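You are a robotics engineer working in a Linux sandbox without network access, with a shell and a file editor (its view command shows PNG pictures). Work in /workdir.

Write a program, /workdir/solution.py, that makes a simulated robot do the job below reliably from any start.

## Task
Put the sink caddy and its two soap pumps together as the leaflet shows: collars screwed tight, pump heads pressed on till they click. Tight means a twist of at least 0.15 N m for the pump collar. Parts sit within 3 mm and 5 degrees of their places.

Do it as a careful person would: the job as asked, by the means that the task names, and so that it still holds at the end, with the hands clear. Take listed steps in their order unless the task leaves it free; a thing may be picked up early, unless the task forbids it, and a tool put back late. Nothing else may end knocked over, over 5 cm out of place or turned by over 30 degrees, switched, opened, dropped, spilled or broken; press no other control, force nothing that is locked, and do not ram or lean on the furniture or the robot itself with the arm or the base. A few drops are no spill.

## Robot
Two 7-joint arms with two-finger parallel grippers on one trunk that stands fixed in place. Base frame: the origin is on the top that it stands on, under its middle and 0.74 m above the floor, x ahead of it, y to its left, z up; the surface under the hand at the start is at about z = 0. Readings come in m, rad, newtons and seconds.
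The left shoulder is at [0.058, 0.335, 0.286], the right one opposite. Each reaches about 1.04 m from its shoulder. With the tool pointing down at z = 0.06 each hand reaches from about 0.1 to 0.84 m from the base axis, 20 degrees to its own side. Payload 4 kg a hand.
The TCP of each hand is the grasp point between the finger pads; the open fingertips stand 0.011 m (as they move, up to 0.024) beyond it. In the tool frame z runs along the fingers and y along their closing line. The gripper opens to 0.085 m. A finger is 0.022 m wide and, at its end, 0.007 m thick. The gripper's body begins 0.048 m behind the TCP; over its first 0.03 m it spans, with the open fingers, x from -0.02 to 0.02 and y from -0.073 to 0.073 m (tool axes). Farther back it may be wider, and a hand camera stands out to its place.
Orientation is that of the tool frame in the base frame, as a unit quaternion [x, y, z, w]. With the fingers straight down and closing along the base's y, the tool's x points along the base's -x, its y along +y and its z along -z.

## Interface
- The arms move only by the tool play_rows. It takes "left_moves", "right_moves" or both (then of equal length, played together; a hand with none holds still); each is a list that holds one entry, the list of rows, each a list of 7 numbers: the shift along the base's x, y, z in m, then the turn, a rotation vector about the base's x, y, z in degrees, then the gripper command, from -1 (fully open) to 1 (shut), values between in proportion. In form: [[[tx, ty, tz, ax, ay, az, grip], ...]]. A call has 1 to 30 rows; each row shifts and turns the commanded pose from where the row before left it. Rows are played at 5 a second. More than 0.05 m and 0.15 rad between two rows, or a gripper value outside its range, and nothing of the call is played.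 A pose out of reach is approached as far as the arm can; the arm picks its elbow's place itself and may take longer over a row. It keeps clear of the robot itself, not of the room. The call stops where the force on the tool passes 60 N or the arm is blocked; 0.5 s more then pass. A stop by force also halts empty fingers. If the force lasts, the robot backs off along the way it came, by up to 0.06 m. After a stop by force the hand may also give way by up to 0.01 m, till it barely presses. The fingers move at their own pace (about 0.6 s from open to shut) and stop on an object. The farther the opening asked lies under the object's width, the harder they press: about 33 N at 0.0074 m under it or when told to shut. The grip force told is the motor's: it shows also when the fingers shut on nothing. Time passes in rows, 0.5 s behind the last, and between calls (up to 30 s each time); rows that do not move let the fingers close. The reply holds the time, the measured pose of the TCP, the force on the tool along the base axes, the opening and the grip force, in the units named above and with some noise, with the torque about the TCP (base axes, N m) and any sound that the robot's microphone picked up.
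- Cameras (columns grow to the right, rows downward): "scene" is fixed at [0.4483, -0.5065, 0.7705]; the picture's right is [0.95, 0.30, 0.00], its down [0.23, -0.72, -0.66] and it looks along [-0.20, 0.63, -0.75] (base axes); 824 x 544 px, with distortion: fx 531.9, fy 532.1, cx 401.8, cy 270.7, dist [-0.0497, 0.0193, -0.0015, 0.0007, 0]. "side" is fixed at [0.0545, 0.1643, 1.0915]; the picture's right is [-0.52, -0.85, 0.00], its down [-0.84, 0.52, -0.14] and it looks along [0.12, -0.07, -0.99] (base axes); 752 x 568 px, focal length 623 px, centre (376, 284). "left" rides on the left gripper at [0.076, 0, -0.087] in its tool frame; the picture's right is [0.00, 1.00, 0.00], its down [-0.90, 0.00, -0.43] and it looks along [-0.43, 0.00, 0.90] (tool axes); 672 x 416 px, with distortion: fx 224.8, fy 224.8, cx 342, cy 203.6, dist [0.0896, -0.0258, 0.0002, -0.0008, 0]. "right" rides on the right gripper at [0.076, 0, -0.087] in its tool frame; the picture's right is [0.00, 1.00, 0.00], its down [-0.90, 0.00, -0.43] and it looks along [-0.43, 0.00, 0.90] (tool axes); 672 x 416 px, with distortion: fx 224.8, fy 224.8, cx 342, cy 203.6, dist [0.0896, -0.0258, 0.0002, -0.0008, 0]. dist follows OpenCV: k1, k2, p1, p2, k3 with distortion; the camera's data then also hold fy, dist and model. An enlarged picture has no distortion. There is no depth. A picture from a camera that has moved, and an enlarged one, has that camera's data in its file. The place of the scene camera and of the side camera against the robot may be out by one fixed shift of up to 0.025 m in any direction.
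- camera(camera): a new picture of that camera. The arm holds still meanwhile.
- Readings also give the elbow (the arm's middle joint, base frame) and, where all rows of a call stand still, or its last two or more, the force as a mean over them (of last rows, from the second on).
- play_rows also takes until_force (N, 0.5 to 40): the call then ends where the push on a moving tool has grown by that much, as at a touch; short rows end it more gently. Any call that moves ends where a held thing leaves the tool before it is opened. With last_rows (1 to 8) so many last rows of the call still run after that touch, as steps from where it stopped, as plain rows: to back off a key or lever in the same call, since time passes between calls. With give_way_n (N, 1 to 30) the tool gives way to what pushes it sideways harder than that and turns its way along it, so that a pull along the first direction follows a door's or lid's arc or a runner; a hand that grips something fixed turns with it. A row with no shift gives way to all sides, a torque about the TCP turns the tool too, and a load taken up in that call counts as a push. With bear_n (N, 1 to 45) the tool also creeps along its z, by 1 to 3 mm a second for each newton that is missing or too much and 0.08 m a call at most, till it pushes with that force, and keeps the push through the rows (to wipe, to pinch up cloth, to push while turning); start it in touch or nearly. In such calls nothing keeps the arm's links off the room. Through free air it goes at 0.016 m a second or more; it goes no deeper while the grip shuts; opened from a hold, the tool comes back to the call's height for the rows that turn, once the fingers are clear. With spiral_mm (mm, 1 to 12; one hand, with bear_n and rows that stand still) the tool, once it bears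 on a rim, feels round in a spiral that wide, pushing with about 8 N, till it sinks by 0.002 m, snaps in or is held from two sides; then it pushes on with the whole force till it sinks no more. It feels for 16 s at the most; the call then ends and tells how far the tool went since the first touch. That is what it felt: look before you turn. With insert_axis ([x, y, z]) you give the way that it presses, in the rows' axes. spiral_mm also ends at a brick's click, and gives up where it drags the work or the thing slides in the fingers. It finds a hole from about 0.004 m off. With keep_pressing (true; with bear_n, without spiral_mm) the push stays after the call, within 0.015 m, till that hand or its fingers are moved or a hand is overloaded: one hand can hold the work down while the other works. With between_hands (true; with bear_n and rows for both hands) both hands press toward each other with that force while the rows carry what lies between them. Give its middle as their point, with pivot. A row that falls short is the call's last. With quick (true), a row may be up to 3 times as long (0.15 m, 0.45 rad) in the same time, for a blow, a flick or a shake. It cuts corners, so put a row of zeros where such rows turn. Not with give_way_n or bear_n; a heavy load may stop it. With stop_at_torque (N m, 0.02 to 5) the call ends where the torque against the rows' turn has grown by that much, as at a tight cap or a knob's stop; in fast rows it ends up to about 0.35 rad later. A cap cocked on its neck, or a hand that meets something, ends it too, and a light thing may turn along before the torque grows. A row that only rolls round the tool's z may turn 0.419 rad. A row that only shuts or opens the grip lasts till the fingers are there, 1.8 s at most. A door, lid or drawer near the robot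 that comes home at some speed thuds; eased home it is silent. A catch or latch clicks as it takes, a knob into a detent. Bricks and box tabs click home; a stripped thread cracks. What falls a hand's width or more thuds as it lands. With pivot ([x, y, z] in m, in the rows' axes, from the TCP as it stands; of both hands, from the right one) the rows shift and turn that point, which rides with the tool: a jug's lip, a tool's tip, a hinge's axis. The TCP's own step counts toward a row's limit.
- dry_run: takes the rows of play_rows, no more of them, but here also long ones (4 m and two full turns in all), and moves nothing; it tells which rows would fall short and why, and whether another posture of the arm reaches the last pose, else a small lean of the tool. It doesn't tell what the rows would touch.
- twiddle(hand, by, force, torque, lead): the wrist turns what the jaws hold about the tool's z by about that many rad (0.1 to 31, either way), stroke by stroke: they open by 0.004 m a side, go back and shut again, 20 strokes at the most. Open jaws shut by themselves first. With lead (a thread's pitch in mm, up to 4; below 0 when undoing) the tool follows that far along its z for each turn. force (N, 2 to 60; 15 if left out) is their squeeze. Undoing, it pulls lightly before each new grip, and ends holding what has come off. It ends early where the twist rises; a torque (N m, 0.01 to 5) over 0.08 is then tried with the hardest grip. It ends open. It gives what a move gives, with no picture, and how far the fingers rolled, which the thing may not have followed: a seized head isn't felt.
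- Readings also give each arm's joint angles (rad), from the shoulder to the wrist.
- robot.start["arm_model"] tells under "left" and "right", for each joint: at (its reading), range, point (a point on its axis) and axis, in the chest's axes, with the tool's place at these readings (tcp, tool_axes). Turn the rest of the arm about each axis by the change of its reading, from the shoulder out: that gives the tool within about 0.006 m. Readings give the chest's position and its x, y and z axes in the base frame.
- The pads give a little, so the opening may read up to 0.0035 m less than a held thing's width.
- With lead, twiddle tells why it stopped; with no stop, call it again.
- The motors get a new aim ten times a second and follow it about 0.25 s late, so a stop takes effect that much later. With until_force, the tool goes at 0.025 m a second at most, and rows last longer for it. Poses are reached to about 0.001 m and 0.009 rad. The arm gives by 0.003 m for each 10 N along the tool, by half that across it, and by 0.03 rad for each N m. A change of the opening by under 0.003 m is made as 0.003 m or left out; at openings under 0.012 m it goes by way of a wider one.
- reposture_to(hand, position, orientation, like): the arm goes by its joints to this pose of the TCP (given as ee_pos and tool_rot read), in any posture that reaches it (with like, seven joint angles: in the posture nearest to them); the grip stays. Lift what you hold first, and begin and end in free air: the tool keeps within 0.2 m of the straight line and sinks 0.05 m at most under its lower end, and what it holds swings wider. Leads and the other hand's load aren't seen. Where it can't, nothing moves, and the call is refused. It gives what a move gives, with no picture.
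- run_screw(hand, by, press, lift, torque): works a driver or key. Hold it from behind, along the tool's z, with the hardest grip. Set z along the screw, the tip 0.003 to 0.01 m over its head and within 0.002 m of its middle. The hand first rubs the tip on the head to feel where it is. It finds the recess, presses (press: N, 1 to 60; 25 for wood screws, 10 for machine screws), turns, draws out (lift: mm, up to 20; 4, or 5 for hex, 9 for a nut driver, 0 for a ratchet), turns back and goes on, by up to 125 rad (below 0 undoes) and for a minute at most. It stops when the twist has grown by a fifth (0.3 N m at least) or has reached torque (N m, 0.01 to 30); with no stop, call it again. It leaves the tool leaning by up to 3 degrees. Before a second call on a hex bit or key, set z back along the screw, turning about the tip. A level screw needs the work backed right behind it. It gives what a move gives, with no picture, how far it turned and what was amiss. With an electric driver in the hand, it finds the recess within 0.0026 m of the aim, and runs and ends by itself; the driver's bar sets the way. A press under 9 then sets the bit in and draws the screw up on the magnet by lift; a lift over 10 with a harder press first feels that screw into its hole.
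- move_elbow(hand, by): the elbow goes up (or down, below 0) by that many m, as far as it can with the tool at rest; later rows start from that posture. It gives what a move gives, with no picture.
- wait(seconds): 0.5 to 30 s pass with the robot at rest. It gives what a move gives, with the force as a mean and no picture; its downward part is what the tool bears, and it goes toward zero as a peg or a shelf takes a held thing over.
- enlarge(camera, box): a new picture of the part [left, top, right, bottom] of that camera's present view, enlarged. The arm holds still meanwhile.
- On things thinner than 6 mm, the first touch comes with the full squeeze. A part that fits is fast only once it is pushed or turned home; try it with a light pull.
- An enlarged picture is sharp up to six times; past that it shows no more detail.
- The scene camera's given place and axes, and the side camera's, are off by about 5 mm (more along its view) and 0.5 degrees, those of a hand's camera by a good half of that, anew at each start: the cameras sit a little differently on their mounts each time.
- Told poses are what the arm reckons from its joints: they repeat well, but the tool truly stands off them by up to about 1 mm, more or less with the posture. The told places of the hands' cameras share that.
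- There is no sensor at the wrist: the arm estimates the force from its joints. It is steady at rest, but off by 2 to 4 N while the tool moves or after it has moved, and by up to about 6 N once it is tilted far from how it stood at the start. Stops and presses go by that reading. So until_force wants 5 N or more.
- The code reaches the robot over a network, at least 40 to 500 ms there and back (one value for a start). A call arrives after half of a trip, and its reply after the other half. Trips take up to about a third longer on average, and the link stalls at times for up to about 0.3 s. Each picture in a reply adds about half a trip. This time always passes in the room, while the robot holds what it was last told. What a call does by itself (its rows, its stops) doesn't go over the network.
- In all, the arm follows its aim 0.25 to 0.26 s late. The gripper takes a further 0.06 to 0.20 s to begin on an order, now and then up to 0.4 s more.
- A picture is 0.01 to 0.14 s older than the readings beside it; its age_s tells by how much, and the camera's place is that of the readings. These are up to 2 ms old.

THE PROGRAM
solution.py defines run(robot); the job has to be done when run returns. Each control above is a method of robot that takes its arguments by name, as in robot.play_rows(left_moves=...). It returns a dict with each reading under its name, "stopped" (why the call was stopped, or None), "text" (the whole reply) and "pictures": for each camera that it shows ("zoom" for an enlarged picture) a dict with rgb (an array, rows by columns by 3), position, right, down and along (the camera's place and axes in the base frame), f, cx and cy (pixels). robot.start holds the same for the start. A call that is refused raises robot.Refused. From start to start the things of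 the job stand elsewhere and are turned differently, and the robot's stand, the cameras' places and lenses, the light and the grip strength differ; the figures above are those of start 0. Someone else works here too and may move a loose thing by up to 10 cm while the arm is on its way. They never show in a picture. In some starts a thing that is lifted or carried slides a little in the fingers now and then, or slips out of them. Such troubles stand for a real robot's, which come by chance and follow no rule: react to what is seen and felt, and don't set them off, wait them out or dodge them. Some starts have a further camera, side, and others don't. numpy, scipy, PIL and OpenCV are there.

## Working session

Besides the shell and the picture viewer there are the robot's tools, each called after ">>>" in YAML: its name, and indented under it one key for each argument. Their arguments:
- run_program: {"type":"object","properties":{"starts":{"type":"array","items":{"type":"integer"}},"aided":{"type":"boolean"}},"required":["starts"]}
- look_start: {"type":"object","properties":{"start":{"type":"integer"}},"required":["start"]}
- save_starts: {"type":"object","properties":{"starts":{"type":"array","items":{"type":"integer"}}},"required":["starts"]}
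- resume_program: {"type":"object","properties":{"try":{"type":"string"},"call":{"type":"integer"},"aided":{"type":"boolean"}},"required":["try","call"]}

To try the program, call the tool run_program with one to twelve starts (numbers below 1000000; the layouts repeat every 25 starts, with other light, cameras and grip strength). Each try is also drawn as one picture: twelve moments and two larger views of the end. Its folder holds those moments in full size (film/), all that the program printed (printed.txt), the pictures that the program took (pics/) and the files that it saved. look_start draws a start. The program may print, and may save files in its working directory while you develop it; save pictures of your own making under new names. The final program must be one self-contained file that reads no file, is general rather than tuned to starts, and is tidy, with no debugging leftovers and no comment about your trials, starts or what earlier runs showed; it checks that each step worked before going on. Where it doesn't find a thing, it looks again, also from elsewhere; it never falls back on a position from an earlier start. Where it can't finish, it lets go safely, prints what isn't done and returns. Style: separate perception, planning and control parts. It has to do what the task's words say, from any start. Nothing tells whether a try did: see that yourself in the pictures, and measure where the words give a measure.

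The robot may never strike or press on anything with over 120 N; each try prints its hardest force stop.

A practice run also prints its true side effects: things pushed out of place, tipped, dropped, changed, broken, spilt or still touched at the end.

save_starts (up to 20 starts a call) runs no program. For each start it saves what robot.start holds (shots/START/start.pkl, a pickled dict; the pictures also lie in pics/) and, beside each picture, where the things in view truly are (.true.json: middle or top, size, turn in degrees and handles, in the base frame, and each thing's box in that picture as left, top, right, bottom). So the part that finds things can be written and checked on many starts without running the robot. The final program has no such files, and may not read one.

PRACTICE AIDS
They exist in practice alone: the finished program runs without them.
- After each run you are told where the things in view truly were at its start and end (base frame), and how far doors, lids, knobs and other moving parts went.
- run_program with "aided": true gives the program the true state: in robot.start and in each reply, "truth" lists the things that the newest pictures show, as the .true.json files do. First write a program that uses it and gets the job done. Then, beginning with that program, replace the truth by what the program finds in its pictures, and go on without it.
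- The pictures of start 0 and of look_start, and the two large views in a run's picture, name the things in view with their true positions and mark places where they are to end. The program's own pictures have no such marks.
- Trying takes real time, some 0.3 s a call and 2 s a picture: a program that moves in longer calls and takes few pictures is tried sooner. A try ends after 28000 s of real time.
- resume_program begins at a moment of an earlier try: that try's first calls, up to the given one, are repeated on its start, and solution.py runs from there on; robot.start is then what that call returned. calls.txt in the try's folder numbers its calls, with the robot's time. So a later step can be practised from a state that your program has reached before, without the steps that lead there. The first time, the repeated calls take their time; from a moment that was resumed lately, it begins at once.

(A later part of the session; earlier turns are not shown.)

```bash
cd /workdir; cat src/40_pictures.py src/45_matching.py
```

```text
# ======================================================================================
# Perception: pictures and the map of the room
# ======================================================================================

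class Picture:
    """A picture with its camera, whose told place is put right by `correction`."""

    def __init__(self, data, correction=Pose()):
        self.rgb = data["rgb"]
        self.size = np.array(self.rgb.shape[1::-1])
        axes = Rotation.from_matrix(np.array([data["right"], data["down"], data["along"]]).T).as_matrix()
        self.camera = correction @ Pose(data["position"], axes)
        self.focal = np.array([data["f"], data.get("fy", data["f"])])
        self.centre = np.array([data["cx"], data["cy"]]) - 0.5
        self.distortion = np.array(data.get("dist", [0.0] * 5))
        self.hidden = np.zeros(self.rgb.shape[:2], bool)

    def project(self, points, camera=None):
        """Pixel of each point; far outside the picture for points that the lens cannot see."""
        camera = camera or self.camera
        local = (points - camera.p) @ camera.R
        depth = np.maximum(local[..., 2], 1e-3)
        x, y = local[..., 0] / depth, local[..., 1] / depth
        if not self.distortion.any():
            return np.where((local[..., 2] > 1e-3)[..., None], np.stack([x, y], -1) * self.focal + self.centre, -1e4)
        r2 = np.minimum(x * x + y * y, 4.0)
        k1, k2, p1, p2, k3 = self.distortion
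        radial = 1 + r2 * (k1 + r2 * (k2 + r2 * k3))
        bent = np.stack([x * radial + 2 * p1 * x * y + p2 * (r2 + 2 * x * x),
                         y * radial + 2 * p2 * x * y + p1 * (r2 + 2 * y * y)], -1)
        return np.where((r2 < 3.2)[..., None], bent * self.focal + self.centre, -1e4)

    def on_plane(self, pixels, height=0.0):
        """Where the rays through these pixels meet a level plane."""
        lens = np.array([[self.focal[0], 0, self.centre[0]], [0, self.focal[1], self.centre[1]], [0, 0, 1]])
        flat = cv2.undistortPoints(np.array(pixels, float).reshape(-1, 1, 2), lens, self.distortion)[:, 0]
        rays = np.c_[flat, np.ones(len(flat))] @ self.camera.R.T
        return self.camera.p + rays * ((height - self.camera.p[2]) / np.minimum(rays[:, 2], -0.02))[:, None]

    def pixels_per_metre(self, points):
        return self.focal[0] / np.maximum((points - self.camera.p) @ self.camera.R[:, 2], 0.02)

    def inside(self, pixels, border=1):
        return np.all((pixels >= border) & (pixels <= self.size - 1 - border), -1)

    def lookup(self, image, pixels):
        """The image's value at each pixel, and zero outside it."""
        x, y = np.moveaxis(np.clip(np.rint(pixels), 0, self.size - 1).astype(int), -1, 0)
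        inside = self.inside(pixels, 0)
        return np.where(inside if image.ndim == 2 else inside[..., None], image[y, x], image.dtype.type(0))

    def covered_by(self, solids):
        """The pixels that these convex solids, each given by its corners, cover."""
        mask = np.zeros(self.rgb.shape[:2], np.uint8)
        for corners in solids:
            pixels = self.project(corners)
            pixels = pixels[pixels[:, 0] > -9e3]
            if len(pixels) > 2:
                cv2.fillConvexPoly(mask, cv2.convexHull(np.rint(pixels).astype(np.int32)), 1)
        return mask.astype(bool)

    def smooth(self):
        return cv2.GaussianBlur(self.rgb.astype(np.float32), (0, 0), 0.8)

    def colours(self, blur=0.8):
        """Log brightness, red against blue, and green against both."""
        red, green, blue = np.moveaxis(np.log(cv2.GaussianBlur(self.rgb.astype(np.float32), (0, 0), blur) + 4), -1, 0)
        return np.dstack([(red + green + blue) / 3, red - blue, green - (red + blue) / 2])


def disc(radius):
    return cv2.getStructuringElement(cv2.MORPH_ELLIPSE, (2 * radius + 1,) * 2)


def grown(mask, radius):
    """The mask widened by so many pixels, or narrowed for a radius under 0."""
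    return (cv2.dilate if radius > 0 else cv2.erode)(mask.astype(np.uint8), disc(abs(radius))).astype(bool)


def large_patches(mask, least):
    _, labels, stats, _ = cv2.connectedComponentsWithStats(mask.astype(np.uint8), connectivity=4)
    return mask & (stats[:, cv2.CC_STAT_AREA] >= least)[labels]


def ramp(value, low, high):
    """Goes from 0 at `low` to 1 at `high`."""
    return np.clip((value - low) / (high - low), 0, 1)


class Scan:
    """A wide picture sorted into the table's warm colour, the smooth and bare part of that, and the parts' colours."""

    def __init__(self, picture):
        self.picture = picture
        colours = picture.colours()
        brightness, warmth, greenness = np.moveaxis(colours, -1, 0)
        slopes = [cv2.Sobel(picture.colours(1.0), -1, k, 1 - k, scale=1 / 8) for k in (0, 1)]
        smooth = np.linalg.norm(np.dstack(slopes), axis=-1) * np.exp(np.minimum(brightness - 4.4, 0)) < 0.035
        tone, untinted = warmth + 0.2 * (brightness - 4.7), np.abs(greenness - 0.07) < 0.09
        counts, bins = np.histogram(tone[smooth & untinted & ~picture.hidden], np.arange(0.46, 1.0, 0.02))
        usual = bins[ndimage.gaussian_filter1d(counts.astype(float), 2).argmax()] + 0.01
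        glaring = (picture.smooth[..., 0] > 244) & (warmth > 0.12) & (tone < usual + 0.22)
        wooden = ((tone > usual - 0.13) & (tone < usual + 0.22) & untinted | glaring) & ~picture.hidden
        self.table = large_patches(grown(grown(wooden, -1), 1), 500)
        self.bare = self.table & grown(grown(large_patches(self.table & smooth, 300), 2), -2)
        lighter, warmer, _ = np.moveaxis(colours - self.table_around(colours), -1, 0)
        neutral = ramp(np.abs(warmth - 0.05), 0.35, 0.15) * ramp(np.abs(greenness), 0.12, 0.06)
        self.shades = {
            "amber": ramp(warmer, 0.12, 0.35),
            "green": ramp(greenness, 0.15, 0.25) * ramp(warmth, 0.7, 0.4),
            "grey": neutral,
            "white": neutral * ramp(lighter, -0.5, -0.2),
            "black": ramp(lighter, -0.15, -0.5) * ramp(warmer, 0.15, -0.05) * ramp(np.abs(greenness), 0.16, 0.1),
            "steel": ramp(warmer, -0.04, -0.16) * ramp(warmth, -0.4, -0.2) * ramp(greenness, 0.16, 0.1) * ramp(lighter, -1, -0.6),
            "mirror": np.maximum(neutral, 0.6 * ~self.bare * ramp(np.abs(warmer), 0.6, 0.4)),
            "wood": grown(grown(~smooth, 5), -4) * ramp(np.abs(warmer), 0.45, 0.3) * ramp(lighter, -1.1, -0.7)}

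    def table_around(self, colours):
        """The colour of the bare table nearest to each pixel."""
        weighted = cv2.resize(np.dstack([colours, np.ones(self.bare.shape)]) * self.bare[..., None], None,
                              fx=0.25, fy=0.25, interpolation=cv2.INTER_AREA)
        spread = sum(cv2.GaussianBlur(weighted, (0, 0), reach) / reach ** 3 for reach in (2, 6, 18))
        return cv2.resize(spread[..., :3] / (spread[..., 3:] + 1e-12), self.picture.size)

    def share(self, shade, points):
        """The mean of a map over the last axis of these points, leaving out those that cannot be seen."""
        pixels = self.picture.project(points)
        seen = self.picture.lookup(~self.picture.hidden, pixels)
        return np.sum(self.picture.lookup(shade, pixels) * seen, -1) / np.maximum(seen.sum(-1), 0.6 * seen.shape[-1])


class Room:
    """The table's extent, the wall behind it and a height map of the things that are no parts."""

    CELL = 0.01
    ORIGIN = np.array([-0.7, -1.25, 0.0])
    LEVELS = np.arange(0.01, 0.28, 0.02)

    def __init__(self):
        self.ground = self.ORIGIN + np.moveaxis(np.mgrid[:170, :250, :1], 0, -1)[:, :, 0] * self.CELL
        self.votes = np.zeros((2, *self.ground.shape[:2]))
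        self.views, self.excused = [], []
        self.table = self.bare = self.hull = np.zeros(self.ground.shape[:2], bool)
        self.wall = (heading(0), 0.7)
        self.heights = self.field = None

    def add(self, scan, exact=True):
        """Takes in which pixels of a wide picture show the bare table."""
        picture, bare = scan.picture, scan.table
        if exact:
            self.views.append((picture, bare))
        pixels = picture.project(self.ground)
        self.votes += [picture.lookup(bare, pixels), picture.lookup(~bare & ~picture.hidden, pixels)]
        self.outline_table()

    def outline_table(self):
        """The table is the largest patch of its colour; the wall runs along its far long side."""
        seen = grown(grown(self.votes[0] > 0.5 * self.votes[1], -2), 2)
        labels, count = ndimage.label(grown(seen, 3))
        if not count:
            return
        self.bare = seen & (labels == 1 + np.argmax(np.bincount(labels.ravel())[1:]))
        cells = np.argwhere(self.bare)[:, ::-1].astype(np.int32)
        self.hull = cv2.fillConvexPoly(np.zeros(seen.shape, np.uint8), cv2.convexHull(cells), 1).astype(bool)
        corners = cv2.boxPoints(cv2.minAreaRect(cells))
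        self.table = cv2.fillConvexPoly(np.zeros(seen.shape, np.uint8), np.rint(corners).astype(np.int32), 1) > 0
        across = unit(np.r_[min(np.diff(corners[:3, ::-1], axis=0), key=np.linalg.norm), 0])
        across = across * np.sign(across[0])
        self.wall = (across, (self.ground[self.bare] @ across).max())

    def at(self, cells, points):
        """The value of a map under each point."""
        index = np.rint((points[..., :2] - self.ORIGIN[:2]) / self.CELL).astype(int)
        index = np.clip(index, 0, np.array(cells.shape[:2]) - 1)
        return cells[index[..., 0], index[..., 1]]

    def off_table(self, points):
        """How far each point is from standing over the table."""
        return self.at(ndimage.distance_transform_edt(~self.hull, self.CELL), points)

    def carve(self, parts):
        """Whatever hides the table in every view, and has never been taken for a part, is an obstacle."""
        self.excused += [(part.pose.apply(solid.corners())[:, None] + 0.004 * BALL).reshape(-1, 3)
                         for part in parts for solid in part.shape.solids]
        inland = grown(self.hull, -3) | self.table & (self.ground @ self.wall[0] > self.wall[1] - 0.3)
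        columns, surely_bare = self.ground[inland], self.hull & (self.votes[0] > self.votes[1])
        standing = np.ones(len(columns), bool)
        heights = np.zeros(len(columns))
        masks = [(picture, bare, ~grown(bare | picture.hidden | picture.covered_by(self.excused), 3))
                 for picture, bare in self.views]
        for level in self.LEVELS:
            points = columns[standing] + UP * level
            clear, foreign = np.zeros((2, len(points)), bool)
            for picture, bare, strange in masks:
                pixels, eye = picture.project(points), picture.camera.p
                behind = eye + (points - eye) * eye[2] / max(eye[2] - level, 0.001)
                clear |= picture.lookup(bare, pixels) & self.at(surely_bare, behind)
                foreign |= picture.lookup(strange, pixels)
            standing[standing] = ~clear & (foreign | (level > 0.04))
            heights[standing] = level + 0.01
        self.heights = np.zeros(self.table.shape)
        self.heights[inland] = heights
        shaded = np.min([part.distance(self.ground + UP * 0.01) for part in parts], 0) < 0.03
        self.heights[shaded & (ndimage.maximum_filter(self.heights, 9) < 0.13)] = 0
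        solid = self.heights[..., None] > np.arange(0.005, 0.4, self.CELL)
        self.field = ndimage.distance_transform_edt(~solid, self.CELL).astype(np.float32) - self.CELL / 2

    def distance(self, points):
        """Distance to the wall or a mapped obstacle; until the map is made, anything low may be one."""
        to_wall = self.wall[1] - points @ self.wall[0]
        if self.field is None:
            return np.minimum(to_wall, points[..., 2] - self.LEVELS[-1])
        index = np.moveaxis((points - self.ORIGIN) / self.CELL - [0, 0, 0.5], -1, 0)
        return np.minimum(to_wall, ndimage.map_coordinates(self.field, index, order=1, mode="nearest"))


# ======================================================================================
# Perception: matching shapes to pictures
# ======================================================================================

SIGHT_STEPS = np.cumsum(np.geomspace(0.0005, 0.004, 64))


class Outline:
    """The lines of a shape that a camera sees when the shape stands at `pose`, in the shape's own frame.

    `crisp` marks the lines that show in any light: the borders of each colour and the rims of hollows.
    `inward` is the side of each border on which its colour lies, and 0 for the other lines.
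    """

    def __init__(self, shape, pose, picture, others=()):
        eye = pose.inverse().apply(picture.camera.p)
        density = picture.pixels_per_metre(pose.apply(shape.middle))
        spacing, names = max(shape.extent / 16, 4 / density), sorted(set(shape.colours))
        lines = [(*line, names.index(colour)) for solid, colour in zip(shape.solids, shape.colours)
                 for line in solid.lines(eye, spacing)]
        lines += [(*line, -1) for hollow in shape.hollows for line in hollow.lines(eye, spacing, hollow=True)]
        table = np.concatenate([np.c_[p, np.broadcast_to([*rest], (len(p), 2)), np.broadcast_to(along, p.shape)]
                                for p, along, *rest in lines])
        table = table[np.unique(table[:, :3].round(5), axis=0, return_index=True)[1]]
        pixels = picture.project(pose.apply(table[:, :3]))
        in_view = picture.inside(pixels, 3) & ~picture.lookup(picture.hidden, pixels)
        table, self.share_in_view = table[(table[:, 3] > 0) & in_view], in_view.mean()
        rays = table[:, None, :3] + unit(eye - table[:, :3])[:, None] * SIGHT_STEPS[:, None]
        blocked = shape.contains(rays).any(1)
        for other in others:
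            blocked[~blocked] = other.shape.contains((other.pose.inverse() @ pose).apply(rays[~blocked]), 0.001).any(1)
        self.points, (crispness, colour), self.tangents = table[~blocked, :3], table[~blocked, 3:5].T, table[~blocked, 5:]
        pixels, normals = self.in_picture(pose, picture)
        reach, self.inward = normals * (1.5 + 0.0012 * density), np.zeros(len(pixels))
        for index, name in enumerate(names):
            region = picture.covered_by([pose.apply(h) for h, c in zip(shape.hulls, shape.colours) if c == name])
            sides = picture.lookup(region, pixels + reach).astype(int) - picture.lookup(region, pixels - reach)
            self.inward[colour == index] = sides[colour == index]
        self.crisp = (self.inward != 0) | (crispness > 1)

    def in_picture(self, pose, picture):
        """Each point's pixel and the normal of its line there."""
        pixels = picture.project(pose.apply(self.points))
        along = unit(picture.project(pose.apply(self.points + 1e-4 * self.tangents)) - pixels)
        return pixels, along[:, ::-1] * [1, -1]


class PadOutline(Outline):
    """The edges of the two finger pads of the open hand, in the tool frame."""

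    def __init__(self, shape, pose, picture, others=()):
        ends = np.concatenate([PAD_EDGES, PAD_EDGES * [1, -1, 1]])
        table = np.array([[*(a + share * (b - a)), *unit(b - a)]
                          for a, b in ends for share in stations(np.linalg.norm(b - a), 0.0012)])
        table = table[picture.inside(picture.project(pose.apply(table[:, :3])), 3)]
        self.points, self.tangents = table[:, :3], table[:, 3:]
        self.crisp, self.inward = np.ones(len(table), bool), np.zeros(len(table))


def clarity_of(across, along, brightness):
    """How much a change of colour across a line, against that along it, looks like an edge, from 0 to 1."""
    contrast = (across / (1.2 + 0.012 * brightness)) ** 2
    return contrast / (1 + contrast) * across ** 2 / (across ** 2 + 4 * along ** 2 + 1e-6)


@functools.lru_cache(maxsize=3)
def edge_maps(picture, tolerance):
    """For eight directions, how clear an edge lies within so many pixels of each pixel."""
    dx, dy = (cv2.Sobel(picture.smooth, -1, k, 1 - k, scale=1 / 8) for k in (1, 0))
    xx, xy, yy = (cv2.blur((a * b).sum(-1), (2, 2), anchor=(0, 0)) for a, b in ((dx, dx), (dx, dy), (dy, dy)))
    brightness, maps = picture.smooth.mean(-1), []
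    for angle in np.arange(8) * math.pi / 8:
        across = np.maximum(xx * math.cos(angle) ** 2 + xy * math.sin(2 * angle) + yy * math.sin(angle) ** 2, 0)
        clarity = clarity_of(np.sqrt(across), np.sqrt(np.maximum(xx + yy - across, 0)), 2 * brightness) * ~picture.hidden
        maps.append(cv2.GaussianBlur(cv2.dilate(clarity, disc(max(1, tolerance - 1))), (0, 0), tolerance / 2))
    return np.array(maps)


def edge_scores(picture, lines, pose, R, p, tolerance):
    """How well the outline, taken at `pose`, meets edges when it is put at each of the poses (R, p)."""
    normals = lines.in_picture(pose, picture)[1][lines.crisp]
    bins = np.rint(np.arctan2(normals[:, 1], normals[:, 0]) * 8 / math.pi).astype(int) % 8
    maps = edge_maps(picture, int(np.clip(tolerance * picture.pixels_per_metre(pose.p), 1, 12) + 0.5))
    scores = np.zeros(len(p))
    for rows in np.array_split(np.arange(len(p)), 1 + len(p) // 1500):
        pixels = picture.project(lines.points[lines.crisp] @ R[rows].transpose(0, 2, 1) + p[rows, None])
        x, y = np.moveaxis(np.clip(pixels + 0.5, 0, picture.size - 1).astype(int), -1, 0)
        scores[rows] = np.sum(maps[bins, y, x] * picture.inside(pixels), 1) / (len(bins) + 3)
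    return scores


def nearest_edges(picture, pixels, normals, window):
    """How far along each normal the likeliest edge lies, and how clear it is, from 0 to 1."""
    step = max(0.7, window / 10)
    offsets = np.arange(-math.ceil(window / step) - 2, math.ceil(window / step) + 3) * step
    grid = pixels[:, None, None] + normals[:, None, None] * offsets[:, None] \
        + (normals[:, ::-1] * [1, -1])[:, None, None] * np.linspace(-3, 3, 4)[:, None, None]
    strips = cv2.remap(picture.smooth, grid.reshape(len(pixels), -1, 2).astype(np.float32), None, cv2.INTER_LINEAR,
                       borderMode=cv2.BORDER_REPLICATE).reshape(len(pixels), 4, -1, 3)
    profile = strips.mean(1)
    across = np.linalg.norm(profile[:, 2:] - profile[:, :-2], axis=-1) / (2 * step)
    along = np.linalg.norm(strips[:, 2:].mean(1) - strips[:, :2].mean(1), axis=-1)[:, 1:-1] / 4
    clarity = clarity_of(across, along, profile[:, 1:-1].mean(-1))
    peaks = (across[:, 1:-1] >= across[:, :-2]) & (across[:, 1:-1] > across[:, 2:])
    merit = peaks * (clarity * across ** 0.25)[:, 1:-1] * np.exp(-(offsets[2:-2] / window) ** 2)
    rows, best = np.arange(len(pixels)), merit.argmax(1) + 1
    before, at, after = (across[rows, best + k] for k in (-1, 0, 1))
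    between = np.clip((before - after) / np.minimum(2 * (before + after - 2 * at), -1e-6), -0.5, 0.5)
    return offsets[best + 1] + between * step, clarity[rows, best] * (merit.max(1) > 0)


class Belief:
    """Where a part is expected, and how far it may be off: `shift` along and `spin` about the axes of `frame`."""

    def __init__(self, pose, frame, shift, spin):
        self.pose, self.frame, self.spread = pose, frame, np.r_[shift, np.radians(spin)] + 1e-6

    @classmethod
    def resting(cls, shape, pose, slack, lean=0.2, height=0.001):
        """For a part that stands or lies, and whose outline may be off by `slack`."""
        axis = pose.R[:, 2]
        frame = upright(pose.apply(shape.middle), math.atan2(axis[1], axis[0]))
        swing = math.degrees(slack / shape.extent)
        if abs(axis[2]) > 0.9:
            return cls(pose, frame, [slack, slack, height], [lean, lean, swing * bool(shape.repeats)])
        return cls(pose, frame, [slack, slack, height], [4 * (shape is HEAD), 1.5, swing])

    def moved(self, change):
        """The pose after a change (shift, rotation vector) within the frame."""
        return self.frame @ Pose(change[:3], Rotation.from_rotvec(change[3:]).as_matrix()) @ self.frame.inverse() @ self.pose

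    def spread_of_poses(self, shift_step, spin_step):
        """Changes at even steps over all that is likely, with the poses (R, p) that they give."""
        steps = np.repeat([shift_step, spin_step], 3)
        counts = np.floor(2.5 * self.spread / steps + 0.3)
        changes = np.stack(np.meshgrid(*(np.arange(-n, n + 1) for n in counts)), -1).reshape(-1, 6) * steps
        changes = changes[np.sum((changes / self.spread) ** 2, 1) < 9]
        turns, local = Rotation.from_rotvec(changes[:, 3:]).as_matrix(), self.frame.inverse() @ self.pose
        return changes, self.frame.R @ turns @ local.R, self.frame.apply(turns @ local.p + changes[:, :3])


class Match:
    """A shape fitted to the edges in some pictures; `support` is the share of its crisp lines that show."""

    def __init__(self, shape, belief, pictures, others=(), window=0.002, change=np.zeros(6), outline=Outline):
        self.shape, self.change, self.support, self.swell = shape, np.array(change, float), 0.0, 0.0
        self.pose, self.supports = belief.moved(self.change), {}
        for stage, share in enumerate((1, 0.7, 0.5, 0.35, 0.25, 0.2)):
            if stage % 3 == 0:
                self.views = [(picture, outline(shape, self.pose, picture, others)) for picture in pictures]
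                self.views = [(picture, lines) for picture, lines in self.views if len(lines.points) > 8]
            if not self.views:
                return
            self.improve(belief, window * share)
        shown = {picture: self.agreement(picture, lines) for picture, lines in self.views}
        self.supports = {picture: lines.sum() / (len(lines) + 3) for picture, lines in shown.items()}
        self.support = sum(lines.sum() for lines in shown.values()) / (sum(map(len, shown.values())) + 3)

    def improve(self, belief, window):
        """One robust least-squares step; a seventh unknown lets all borders swell or shrink alike."""
        nudged = [belief.moved(self.change + 1e-5 * axis) for axis in np.eye(6)]
        slopes, misses, weights, scales = [], [], [], []
        for picture, lines in self.views:
            pixels, normals = lines.in_picture(self.pose, picture)
            density = picture.pixels_per_metre(self.pose.apply(lines.points.mean(0)))
            reach, swelling = max(2.0, window * density), -lines.inward * density
            miss, clarity = nearest_edges(picture, pixels + normals * swelling[:, None] * self.swell, normals, reach)
            moves = np.stack([picture.project(pose.apply(lines.points)) - pixels for pose in nudged], 1)
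            slopes.append(np.c_[np.sum(moves * normals[:, None], -1) / 1e-5, swelling])
            misses.append(miss)
            weights.append(clarity * np.where(lines.crisp, 1, 0.3) * 25 / len(miss) / (0.3 + reach / 10) ** 2)
            scales.append(np.full(len(miss), reach / 3))
        slopes, misses, weights, scales = map(np.concatenate, (slopes, misses, weights, scales))
        prior, state, step = np.diag(np.r_[belief.spread, 0.0001] ** -2.0), np.r_[self.change, self.swell], np.zeros(7)
        for _ in range(5):
            weighted = slopes.T * (weights / (1 + ((misses - slopes @ step) / scales) ** 2) ** 2)
            step = np.linalg.solve(weighted @ slopes + prior, weighted @ misses - prior @ state)
        self.change, self.swell = (state + step)[:6], np.clip((state + step)[6], -0.0003, 0.0003)
        self.pose = belief.moved(self.change)

    def agreement(self, picture, lines):
        """How well each crisp point of the outline lies on an edge."""
        pixels, normals = lines.in_picture(self.pose, picture)
        density = picture.pixels_per_metre(self.pose.apply(lines.points.mean(0)))
        tolerance, swelling = 0.8 + 0.0002 * density, -lines.inward * density * self.swell
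        miss, clarity = nearest_edges(picture, pixels + normals * swelling[:, None], normals, 2 * tolerance)
        return (clarity * np.exp(-(miss / tolerance) ** 4))[lines.crisp]


def best_match(shape, belief, pictures, others=(), tolerance=0.001, outline=Outline, tries=4):
    """The best fit of the shape among the poses that the belief allows."""
    changes, R, p = belief.spread_of_poses(1.2 * tolerance, 1.5 * tolerance / shape.extent)
    scores = -0.01 * np.sum((changes / belief.spread) ** 2, 1)
    for picture in pictures:
        lines = outline(shape, belief.pose, picture, others)
        scores += edge_scores(picture, lines, belief.pose, R, p, tolerance) / len(pictures)
    matches = []
    for _ in range(tries):
        best = scores.argmax()
        if matches and scores[best] < 0.75 * top:
            break
        top = top if matches else scores[best]
        matches.append(Match(shape, belief, pictures, others, 1.5 * tolerance, changes[best], outline))
        apart = np.linalg.norm((changes - changes[best]) * np.repeat([1, shape.extent], 3), axis=1)
        scores[apart < 3 * tolerance] = -1
    return max(matches, key=lambda match: match.support - 0.01 * np.sum((match.change / belief.spread) ** 2))
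```

```bash
cd /workdir; cat src/47_search.py src/50_eyes.py src/65_views.py
```

```text
# ======================================================================================
# Perception: finding parts on the table
# ======================================================================================

class Sighting:
    """A pose at which a part seems to lie, and how strong the evidence for that is."""

    def __init__(self, shape, pose, score):
        self.shape, self.pose, self.score = shape, pose, score

    @property
    def middle(self):
        return self.pose.apply(self.shape.middle)

    def is_like(self, other):
        return (self.shape.name == other.shape.name and np.linalg.norm(self.middle - other.middle) < 0.012
                and self.pose.R[:, 2] @ other.pose.R[:, 2] > 0.8)


def places_with_colour(scan, shape, rest, spots):
    """Rows (x, y, 0, heading, merit) for where the resting shape would show its colours amid bare table."""
    flesh = {colour: rest.apply(points) for colour, points in sorted(shape.flesh.items(), key=lambda item: item[0] == "wood")}
    for colour, points in flesh.items():
        inmost = min(points, key=lambda point: math.hypot(*point[:2]))
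        pixels = 1 + int(math.hypot(*inmost[:2]) * scan.picture.focal[0] / (scan.picture.camera.p[2] - inmost[2]))
        spots = spots[scan.picture.lookup(grown(scan.shades[colour] > 0.4, pixels), scan.picture.project(spots + UP * inmost[2]))]
    footprint = rest.apply(shape.corners) * [1, 1, 0]
    around = np.array([footprint[np.argmax(footprint @ heading(a))] + 0.01 * heading(a) for a in np.arange(12) * math.pi / 6])
    repeats = shape.repeats if abs(rest.R[2, 2]) > 0.99 else 1
    count = math.ceil(2 * math.pi / repeats * np.linalg.norm(footprint, axis=1).max() / 0.008) if repeats else 1
    found = []
    for yaw in np.arange(count) * 2 * math.pi / (count * max(repeats, 1)):
        R, near, merit = turn(UP, yaw), spots, np.ones(len(spots))
        for colour, points in flesh.items():
            for some, least in ((points[:3], 0.25), (points, 0.45)):
                share = scan.share(scan.shades[colour], near[:, None] + some @ R.T)
                near, merit, share = (x[share > least] for x in (near, merit, share))
            merit = np.minimum(merit, share)
        ring = near[:, None] + around @ R.T
        merit *= ramp(scan.share(scan.table, ring), 0.1, 0.6) * (1 - scan.share(scan.shades[next(iter(flesh))], ring))
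        found.append(np.c_[near, np.full(len(near), yaw), merit][merit > 0.15])
    return np.concatenate(found)


def sightings(scan, shape, rest, spots):
    """Where a wide picture suggests that the shape lies in this resting pose, best first."""
    places = places_with_colour(scan, shape, rest, spots)
    R = turn(UP, places[:, 3]).reshape(-1, 3, 3)
    R, p = R @ rest.R, places[:, :3] + R @ rest.p
    merits, scores = places[:, 4], np.zeros(len(places))
    _, patches = np.unique(np.rint(places[:, :4] / [0.08, 0.08, 1, 1]), axis=0, return_inverse=True)
    for patch in sorted(set(patches), key=lambda k: -merits[patches == k].max())[:50]:
        rows = np.flatnonzero(patches == patch)
        pose = Pose(*(x[rows[merits[rows].argmax()]] for x in (p, R)))
        lines = Outline(shape, pose, scan.picture)
        scores[rows] = edge_scores(scan.picture, lines, pose, R[rows], p[rows], 0.004) * np.sqrt(merits[rows])
    found = []
    while len(scores) and scores.max() > 0.15 and len(found) < 8:
        best = scores.argmax()
        found.append(Sighting(shape, Pose(p[best], R[best]), scores[best]))
        scores[np.linalg.norm(places[:, :2] - places[best, :2], axis=1) < shape.extent] = 0
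    return found


# ======================================================================================
# Perception: taking pictures and telling what they show
# ======================================================================================

class Eyes:
    """Takes pictures with the hand cameras and marks where the robot itself is in the way."""

    def __init__(self, robot, arms, world):
        self.robot, self.arms, self.world = robot, arms, world
        self.mounts = {arm.side: Pose() for arm in arms}
        self.lenses = {}
        for arm in arms:
            lens = Picture(robot.start["pictures"][arm.side])
            self.lenses[arm.side] = (lens, arm.pose.inverse() @ lens.camera)
        for name in set(robot.start["pictures"]) - set(self.mounts):
            world.room.add(Scan(self.develop(robot.start["pictures"][name])), exact=False)

    def calibrate(self, arm):
        """Finds how the camera really sits on the hand, from the pads of the open fingers; tells whether it did."""
        pads = [arm.pose.apply(PAD_EDGES * [1, side, 1]) for side in (-1, 1)]
        pictures = [self.close(arm, pad, 0.012, masked=False) for pad in pads]
        lens, camera = self.lenses[arm.side]
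        belief = Belief(arm.pose, arm.pose @ Pose(camera.p), [0.003] * 3, [0.35] * 3)
        match = best_match(BRUSH, belief, pictures, tolerance=0.0007, outline=PadOutline)
        if match.support > 0.6:
            self.mounts[arm.side] = match.pose.inverse() @ arm.pose
            self.lenses[arm.side] = (lens, self.mounts[arm.side] @ camera)
        return match.support > 0.6

    def robot_solids(self, viewer=None):
        """Corner points of convex solids that together cover the robot and what it holds."""
        balls = [(np.add(MAST[0], s * np.subtract(MAST[1], MAST[0])), MAST[2] + 0.01) for s in np.linspace(0, 1, 30)]
        solids = [solid.corners() for solid in TRUNK.solids]
        for arm in self.arms:
            shoulder, own = arm.kinematics.shoulder, arm is viewer
            balls += [(shoulder * [1, 1, s], LINK_RADIUS + 0.008) for s in np.linspace(0.1, 1, 8)] + [(shoulder, 0.08)]
            centres, radii, _ = Planner.body(arm, arm.joints[None], arm.opening, tool=arm.pose)
            balls += [(c, r + (0.001 if own else 0.008)) for c, r in zip(centres[0], radii)
                      if not own or r > 0.05 or (r < 0.021 and (c - arm.pose.p) @ arm.pose.R[:, 0] < 0.02)]
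            if arm.held:
                solids += [(arm.carried.apply(hull)[:, None] + 0.002 * BALL).reshape(-1, 3) for hull in arm.held.shape.hulls]
        return solids + [centre + radius * BALL for centre, radius in balls]

    def develop(self, data, arm=None, masked=True):
        picture = Picture(data, arm.pose @ self.mounts[arm.side] @ arm.pose.inverse() if arm else Pose())
        if masked:
            picture.hidden = grown(picture.covered_by(self.robot_solids(arm)), 2)
        return picture

    def scan(self, arm):
        """A wide picture, sorted by colour, which also goes into the map of the room."""
        scan = Scan(self.develop(self.robot.camera(camera=arm.side)["pictures"][arm.side], arm))
        self.world.room.add(scan)
        return scan

    def where(self, arm, points, tool=None):
        """Pixels of points in the wide picture that the hand's camera would take from this tool pose."""
        lens, camera = self.lenses[arm.side]
        return lens.project(points, (tool or arm.pose) @ camera)

    def close(self, arm, points, margin=0.01, masked=True):
        """An enlarged picture that takes in these points with a margin in metres, or None if out of view."""
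        lens, _ = self.lenses[arm.side]
        pixels = self.where(arm, (np.reshape(points, (-1, 1, 3)) + margin * BALL).reshape(-1, 3))
        pixels = pixels[pixels[:, 0] > -9e3]
        if not len(pixels) or not lens.inside(pixels.mean(0), 4):
            return None
        low, high = np.maximum(pixels.min(0), 0), np.minimum(pixels.max(0), lens.size)
        half = lens.size / 2 * np.clip(((high - low) / lens.size).max(), 1 / 7, 1)
        middle = np.clip((low + high) / 2, half, lens.size - half)
        box = np.rint(np.r_[middle - half, middle + half]).astype(int).tolist()
        return self.develop(self.robot.enlarge(camera=arm.side, box=box)["pictures"]["zoom"], arm, masked)


class Inspector:
    """Tells from pictures what lies where, and keeps the world up to date."""

    SURE = 0.5
    SEEN = 0.3
    LEAN = {BARREL: 1.0, PLUNGER: 2.0, COLLAR: 1.0, HEAD: 1.0, BRUSH: 1.0}

    def __init__(self, eyes, world):
        self.eyes, self.world = eyes, world
        self.rejected = []

    def neighbours(self, point, besides=()):
        """The parts that may hide something at this point."""
        return [part for part in self.world.placed
                if part not in besides and np.linalg.norm(part.middle - point) < part.shape.extent + 0.12]

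    def spots_in(self, picture, spacing):
        """Points of the table that a picture shows steeply enough."""
        steps = np.arange(-0.55, 0.55, spacing)
        spots = np.stack(np.meshgrid(steps, steps, [0]), -1).reshape(-1, 3) + picture.camera.p * [1, 1, 0]
        spots = spots[(unit(picture.camera.p - spots)[:, 2] > 0.6) & picture.inside(picture.project(spots))]
        return spots[self.world.room.at(self.world.room.table, spots)]

    def bear_out(self, arm, sighting):
        """The exact pose of a sighted part if a closer look shows that it is one, else None."""
        shape = sighting.shape
        picture = self.eyes.close(arm, sighting.pose.apply(shape.corners), 0.015)
        belief = Belief.resting(shape, sighting.pose, max(0.004, shape.extent / 20))
        match = picture and best_match(shape, belief, [picture], self.neighbours(sighting.middle), max(0.0012, shape.extent / 40))
        if match and match.support > self.SURE and match.views[0][1].share_in_view > 0.55:
            return match.pose
        self.rejected.append(sighting)
        return None

    def identify(self, arm, scan, parts, fallen):
        """Gives like parts the poses that a wide picture suggests and a closer look bears out."""
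        shape = self.world.with_riders(parts[0])
        rests = shape.rests if fallen else shape.rests[:1]
        spots = self.spots_in(scan.picture, 0.004 if shape.extent < 0.06 else 0.007)
        looks = len(parts) + len(rests) + 1
        for sighting in sorted((s for rest in rests for s in sightings(scan, shape, rest, spots)), key=lambda s: -s.score):
            refusals = sum(sighting.is_like(earlier) for earlier in self.rejected)
            taken = any(part.distance(sighting.middle) < 0.004 for part in self.world.placed)
            if parts and looks and refusals < 2 and not taken:
                looks -= 1
                pose = self.bear_out(arm, sighting)
                if pose:
                    self.world.move(parts.pop(), pose)

    def look_for(self, arm, parts, fallen):
        """Looks in a wide picture for these parts, standing or also `fallen` over; gives that picture."""
        scan = self.eyes.scan(arm)
        for shape in dict.fromkeys(part.shape for part in parts):
            self.identify(arm, scan, [part for part in parts if part.shape is shape], fallen)
        return scan.picture

    def measure(self, part, pictures, slack=0.003, height=0.001):
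        """Fits a part near where it is believed to be. Tells whether the last picture shows it there,
        and gives None if that picture cannot tell."""
        others = self.neighbours(part.middle, [part])
        if not pictures[-1] or Outline(part.shape, part.pose, pictures[-1], others).crisp.sum() < 15:
            return None
        belief = Belief.resting(part.shape, part.pose, slack, self.LEAN.get(part.shape, 0.2) if part.carrier else 0.2, height)
        match = best_match(part.shape, belief, [picture for picture in pictures if picture], others)
        if match.supports.get(pictures[-1], 0) < self.SEEN:
            return False
        self.world.move(part, match.pose)
        return True

    def measure_held(self, arm):
        """Finds how the held part sits between the fingers, where it may have slid."""
        shape, pose = arm.held.shape, arm.carried
        picture = self.eyes.close(arm, pose.apply(shape.corners), 0.01, masked=False)
        tip, y = fingertip(shape.width), shape.width / 2 - 0.0005
        pads = [Block((-0.011, y, tip - 0.04), (0.011, y + 0.02, tip)).hull() * [1, side, 1] for side in (-1, 1)]
        picture.hidden = picture.covered_by([arm.pose.apply(pad) for pad in pads])
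        grip, sideways = arm.pose @ Pose(pad_centre(shape)), 0.0005 + 0.004 * abs(arm.pose.R[2, 0])
        firm = best_match(shape, Belief(pose, grip, [0.0004, 0.0002, 0.0006], [0.2, 0.4, 0.5]), [picture], tries=1)
        slid = best_match(shape, Belief(pose, grip, [sideways, 0.0002, 0.0045], [0.2, 2.0, 0.5]), [picture])
        match = slid if slid.support > firm.support + 0.05 else firm
        if match.support > self.SEEN:
            arm.in_hand = arm.pose.inverse() @ match.pose


# ======================================================================================
# Planning: where to look
# ======================================================================================

class Survey:
    """Chooses where to look next, so that the table within reach gets seen from several sides."""

    HEIGHT = 0.34

    def __init__(self, world, planner, eyes):
        self.world, self.planner = world, planner
        ground = world.room.ground[::3, ::3].reshape(-1, 3)
        reach = np.min([np.linalg.norm((ground - s)[:, :2], axis=1) for s in world.shoulders], 0)
        self.spots = ground[(reach < 0.8) & (world.robot_distance(ground + UP * 0.02) > 0.01)]
        self.looks, self.used = np.zeros(len(self.spots)), set()
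        self.options = []
        for arm in planner.arms:
            lens, camera = eyes.lenses[arm.side]
            for bearing in np.radians(np.arange(-140, 141, 20)):
                for reach, side in itertools.product((0.19, 0.38, 0.47, 0.56), (-1.8, -0.9, 0, 0.9, 1.8)):
                    p = arm.kinematics.shoulder * [1, 1, 0] + heading(bearing) * reach + UP * self.HEIGHT
                    pose = Pose(p, tool_axes(bearing + side))
                    self.options.append((arm, pose, self.shown(lens, eyes.where(arm, self.spots, pose), pose @ camera)))

    def shown(self, lens, pixels, camera):
        """Which spots a picture shows above the fingers, steeply enough and past the robot's own body."""
        toward = camera.p - self.spots
        shown = lens.inside(pixels, 12) & (pixels[:, 1] < lens.size[1] * 0.56) & (unit(toward)[:, 2] > 0.66)
        rays = self.spots[shown, None] + toward[shown, None] * np.linspace(0.08, 0.8, 8)[:, None]
        shown[shown] = self.world.robot_distance(rays).min(1) > 0.01
        return shown

    def begin_anew(self):
        self.looks[:] = 0
        self.used.clear()

    def note(self, picture):
        pixels = picture.project(self.spots)
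        self.looks += self.shown(picture, pixels, picture.camera) & ~picture.lookup(picture.hidden, pixels)

    def distance_from(self, parts):
        return spatial.distance.cdist(self.spots[:, :2], [part.middle[:2] for part in parts]).min(1)

    def best_views(self, interest, wanted, least=5.0):
        """Views, best first, that add at least so much, for an interest in each spot and a number of looks wanted."""
        room = self.world.room
        near_table = room.at(grown(room.table, 3), self.spots)
        unknown = room.at(room.votes.sum(0) == 0, self.spots) & (self.spots @ room.wall[0] < room.wall[1])
        worth = interest * (near_table * (self.looks < wanted) * 0.4 ** self.looks + 0.1 * unknown * ~near_table)
        off_table = room.off_table(np.array([pose.p for _, pose, _ in self.options]))
        rated = []
        for index, (arm, pose, shown) in enumerate(self.options):
            gain = worth[shown].sum()
            if index not in self.used and gain > least and off_table[index] < (0.02 if pose.p @ room.wall[0] > 0.1 else 0.15):
                effort = 0.3 * np.linalg.norm(pose.p - arm.pose.p) + 0.02 * np.abs(pose.R - arm.pose.R).sum()
                rated.append((gain * (1 - effort), index))
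        for _, index in sorted(rated, reverse=True):
            arm, pose, _ = self.options[index]
            if self.planner.strain(arm, [pose], WIDEST_OPENING, arm.load, other_arm=True)[0] < 0.5:
                self.used.add(index)
                yield arm, pose
```

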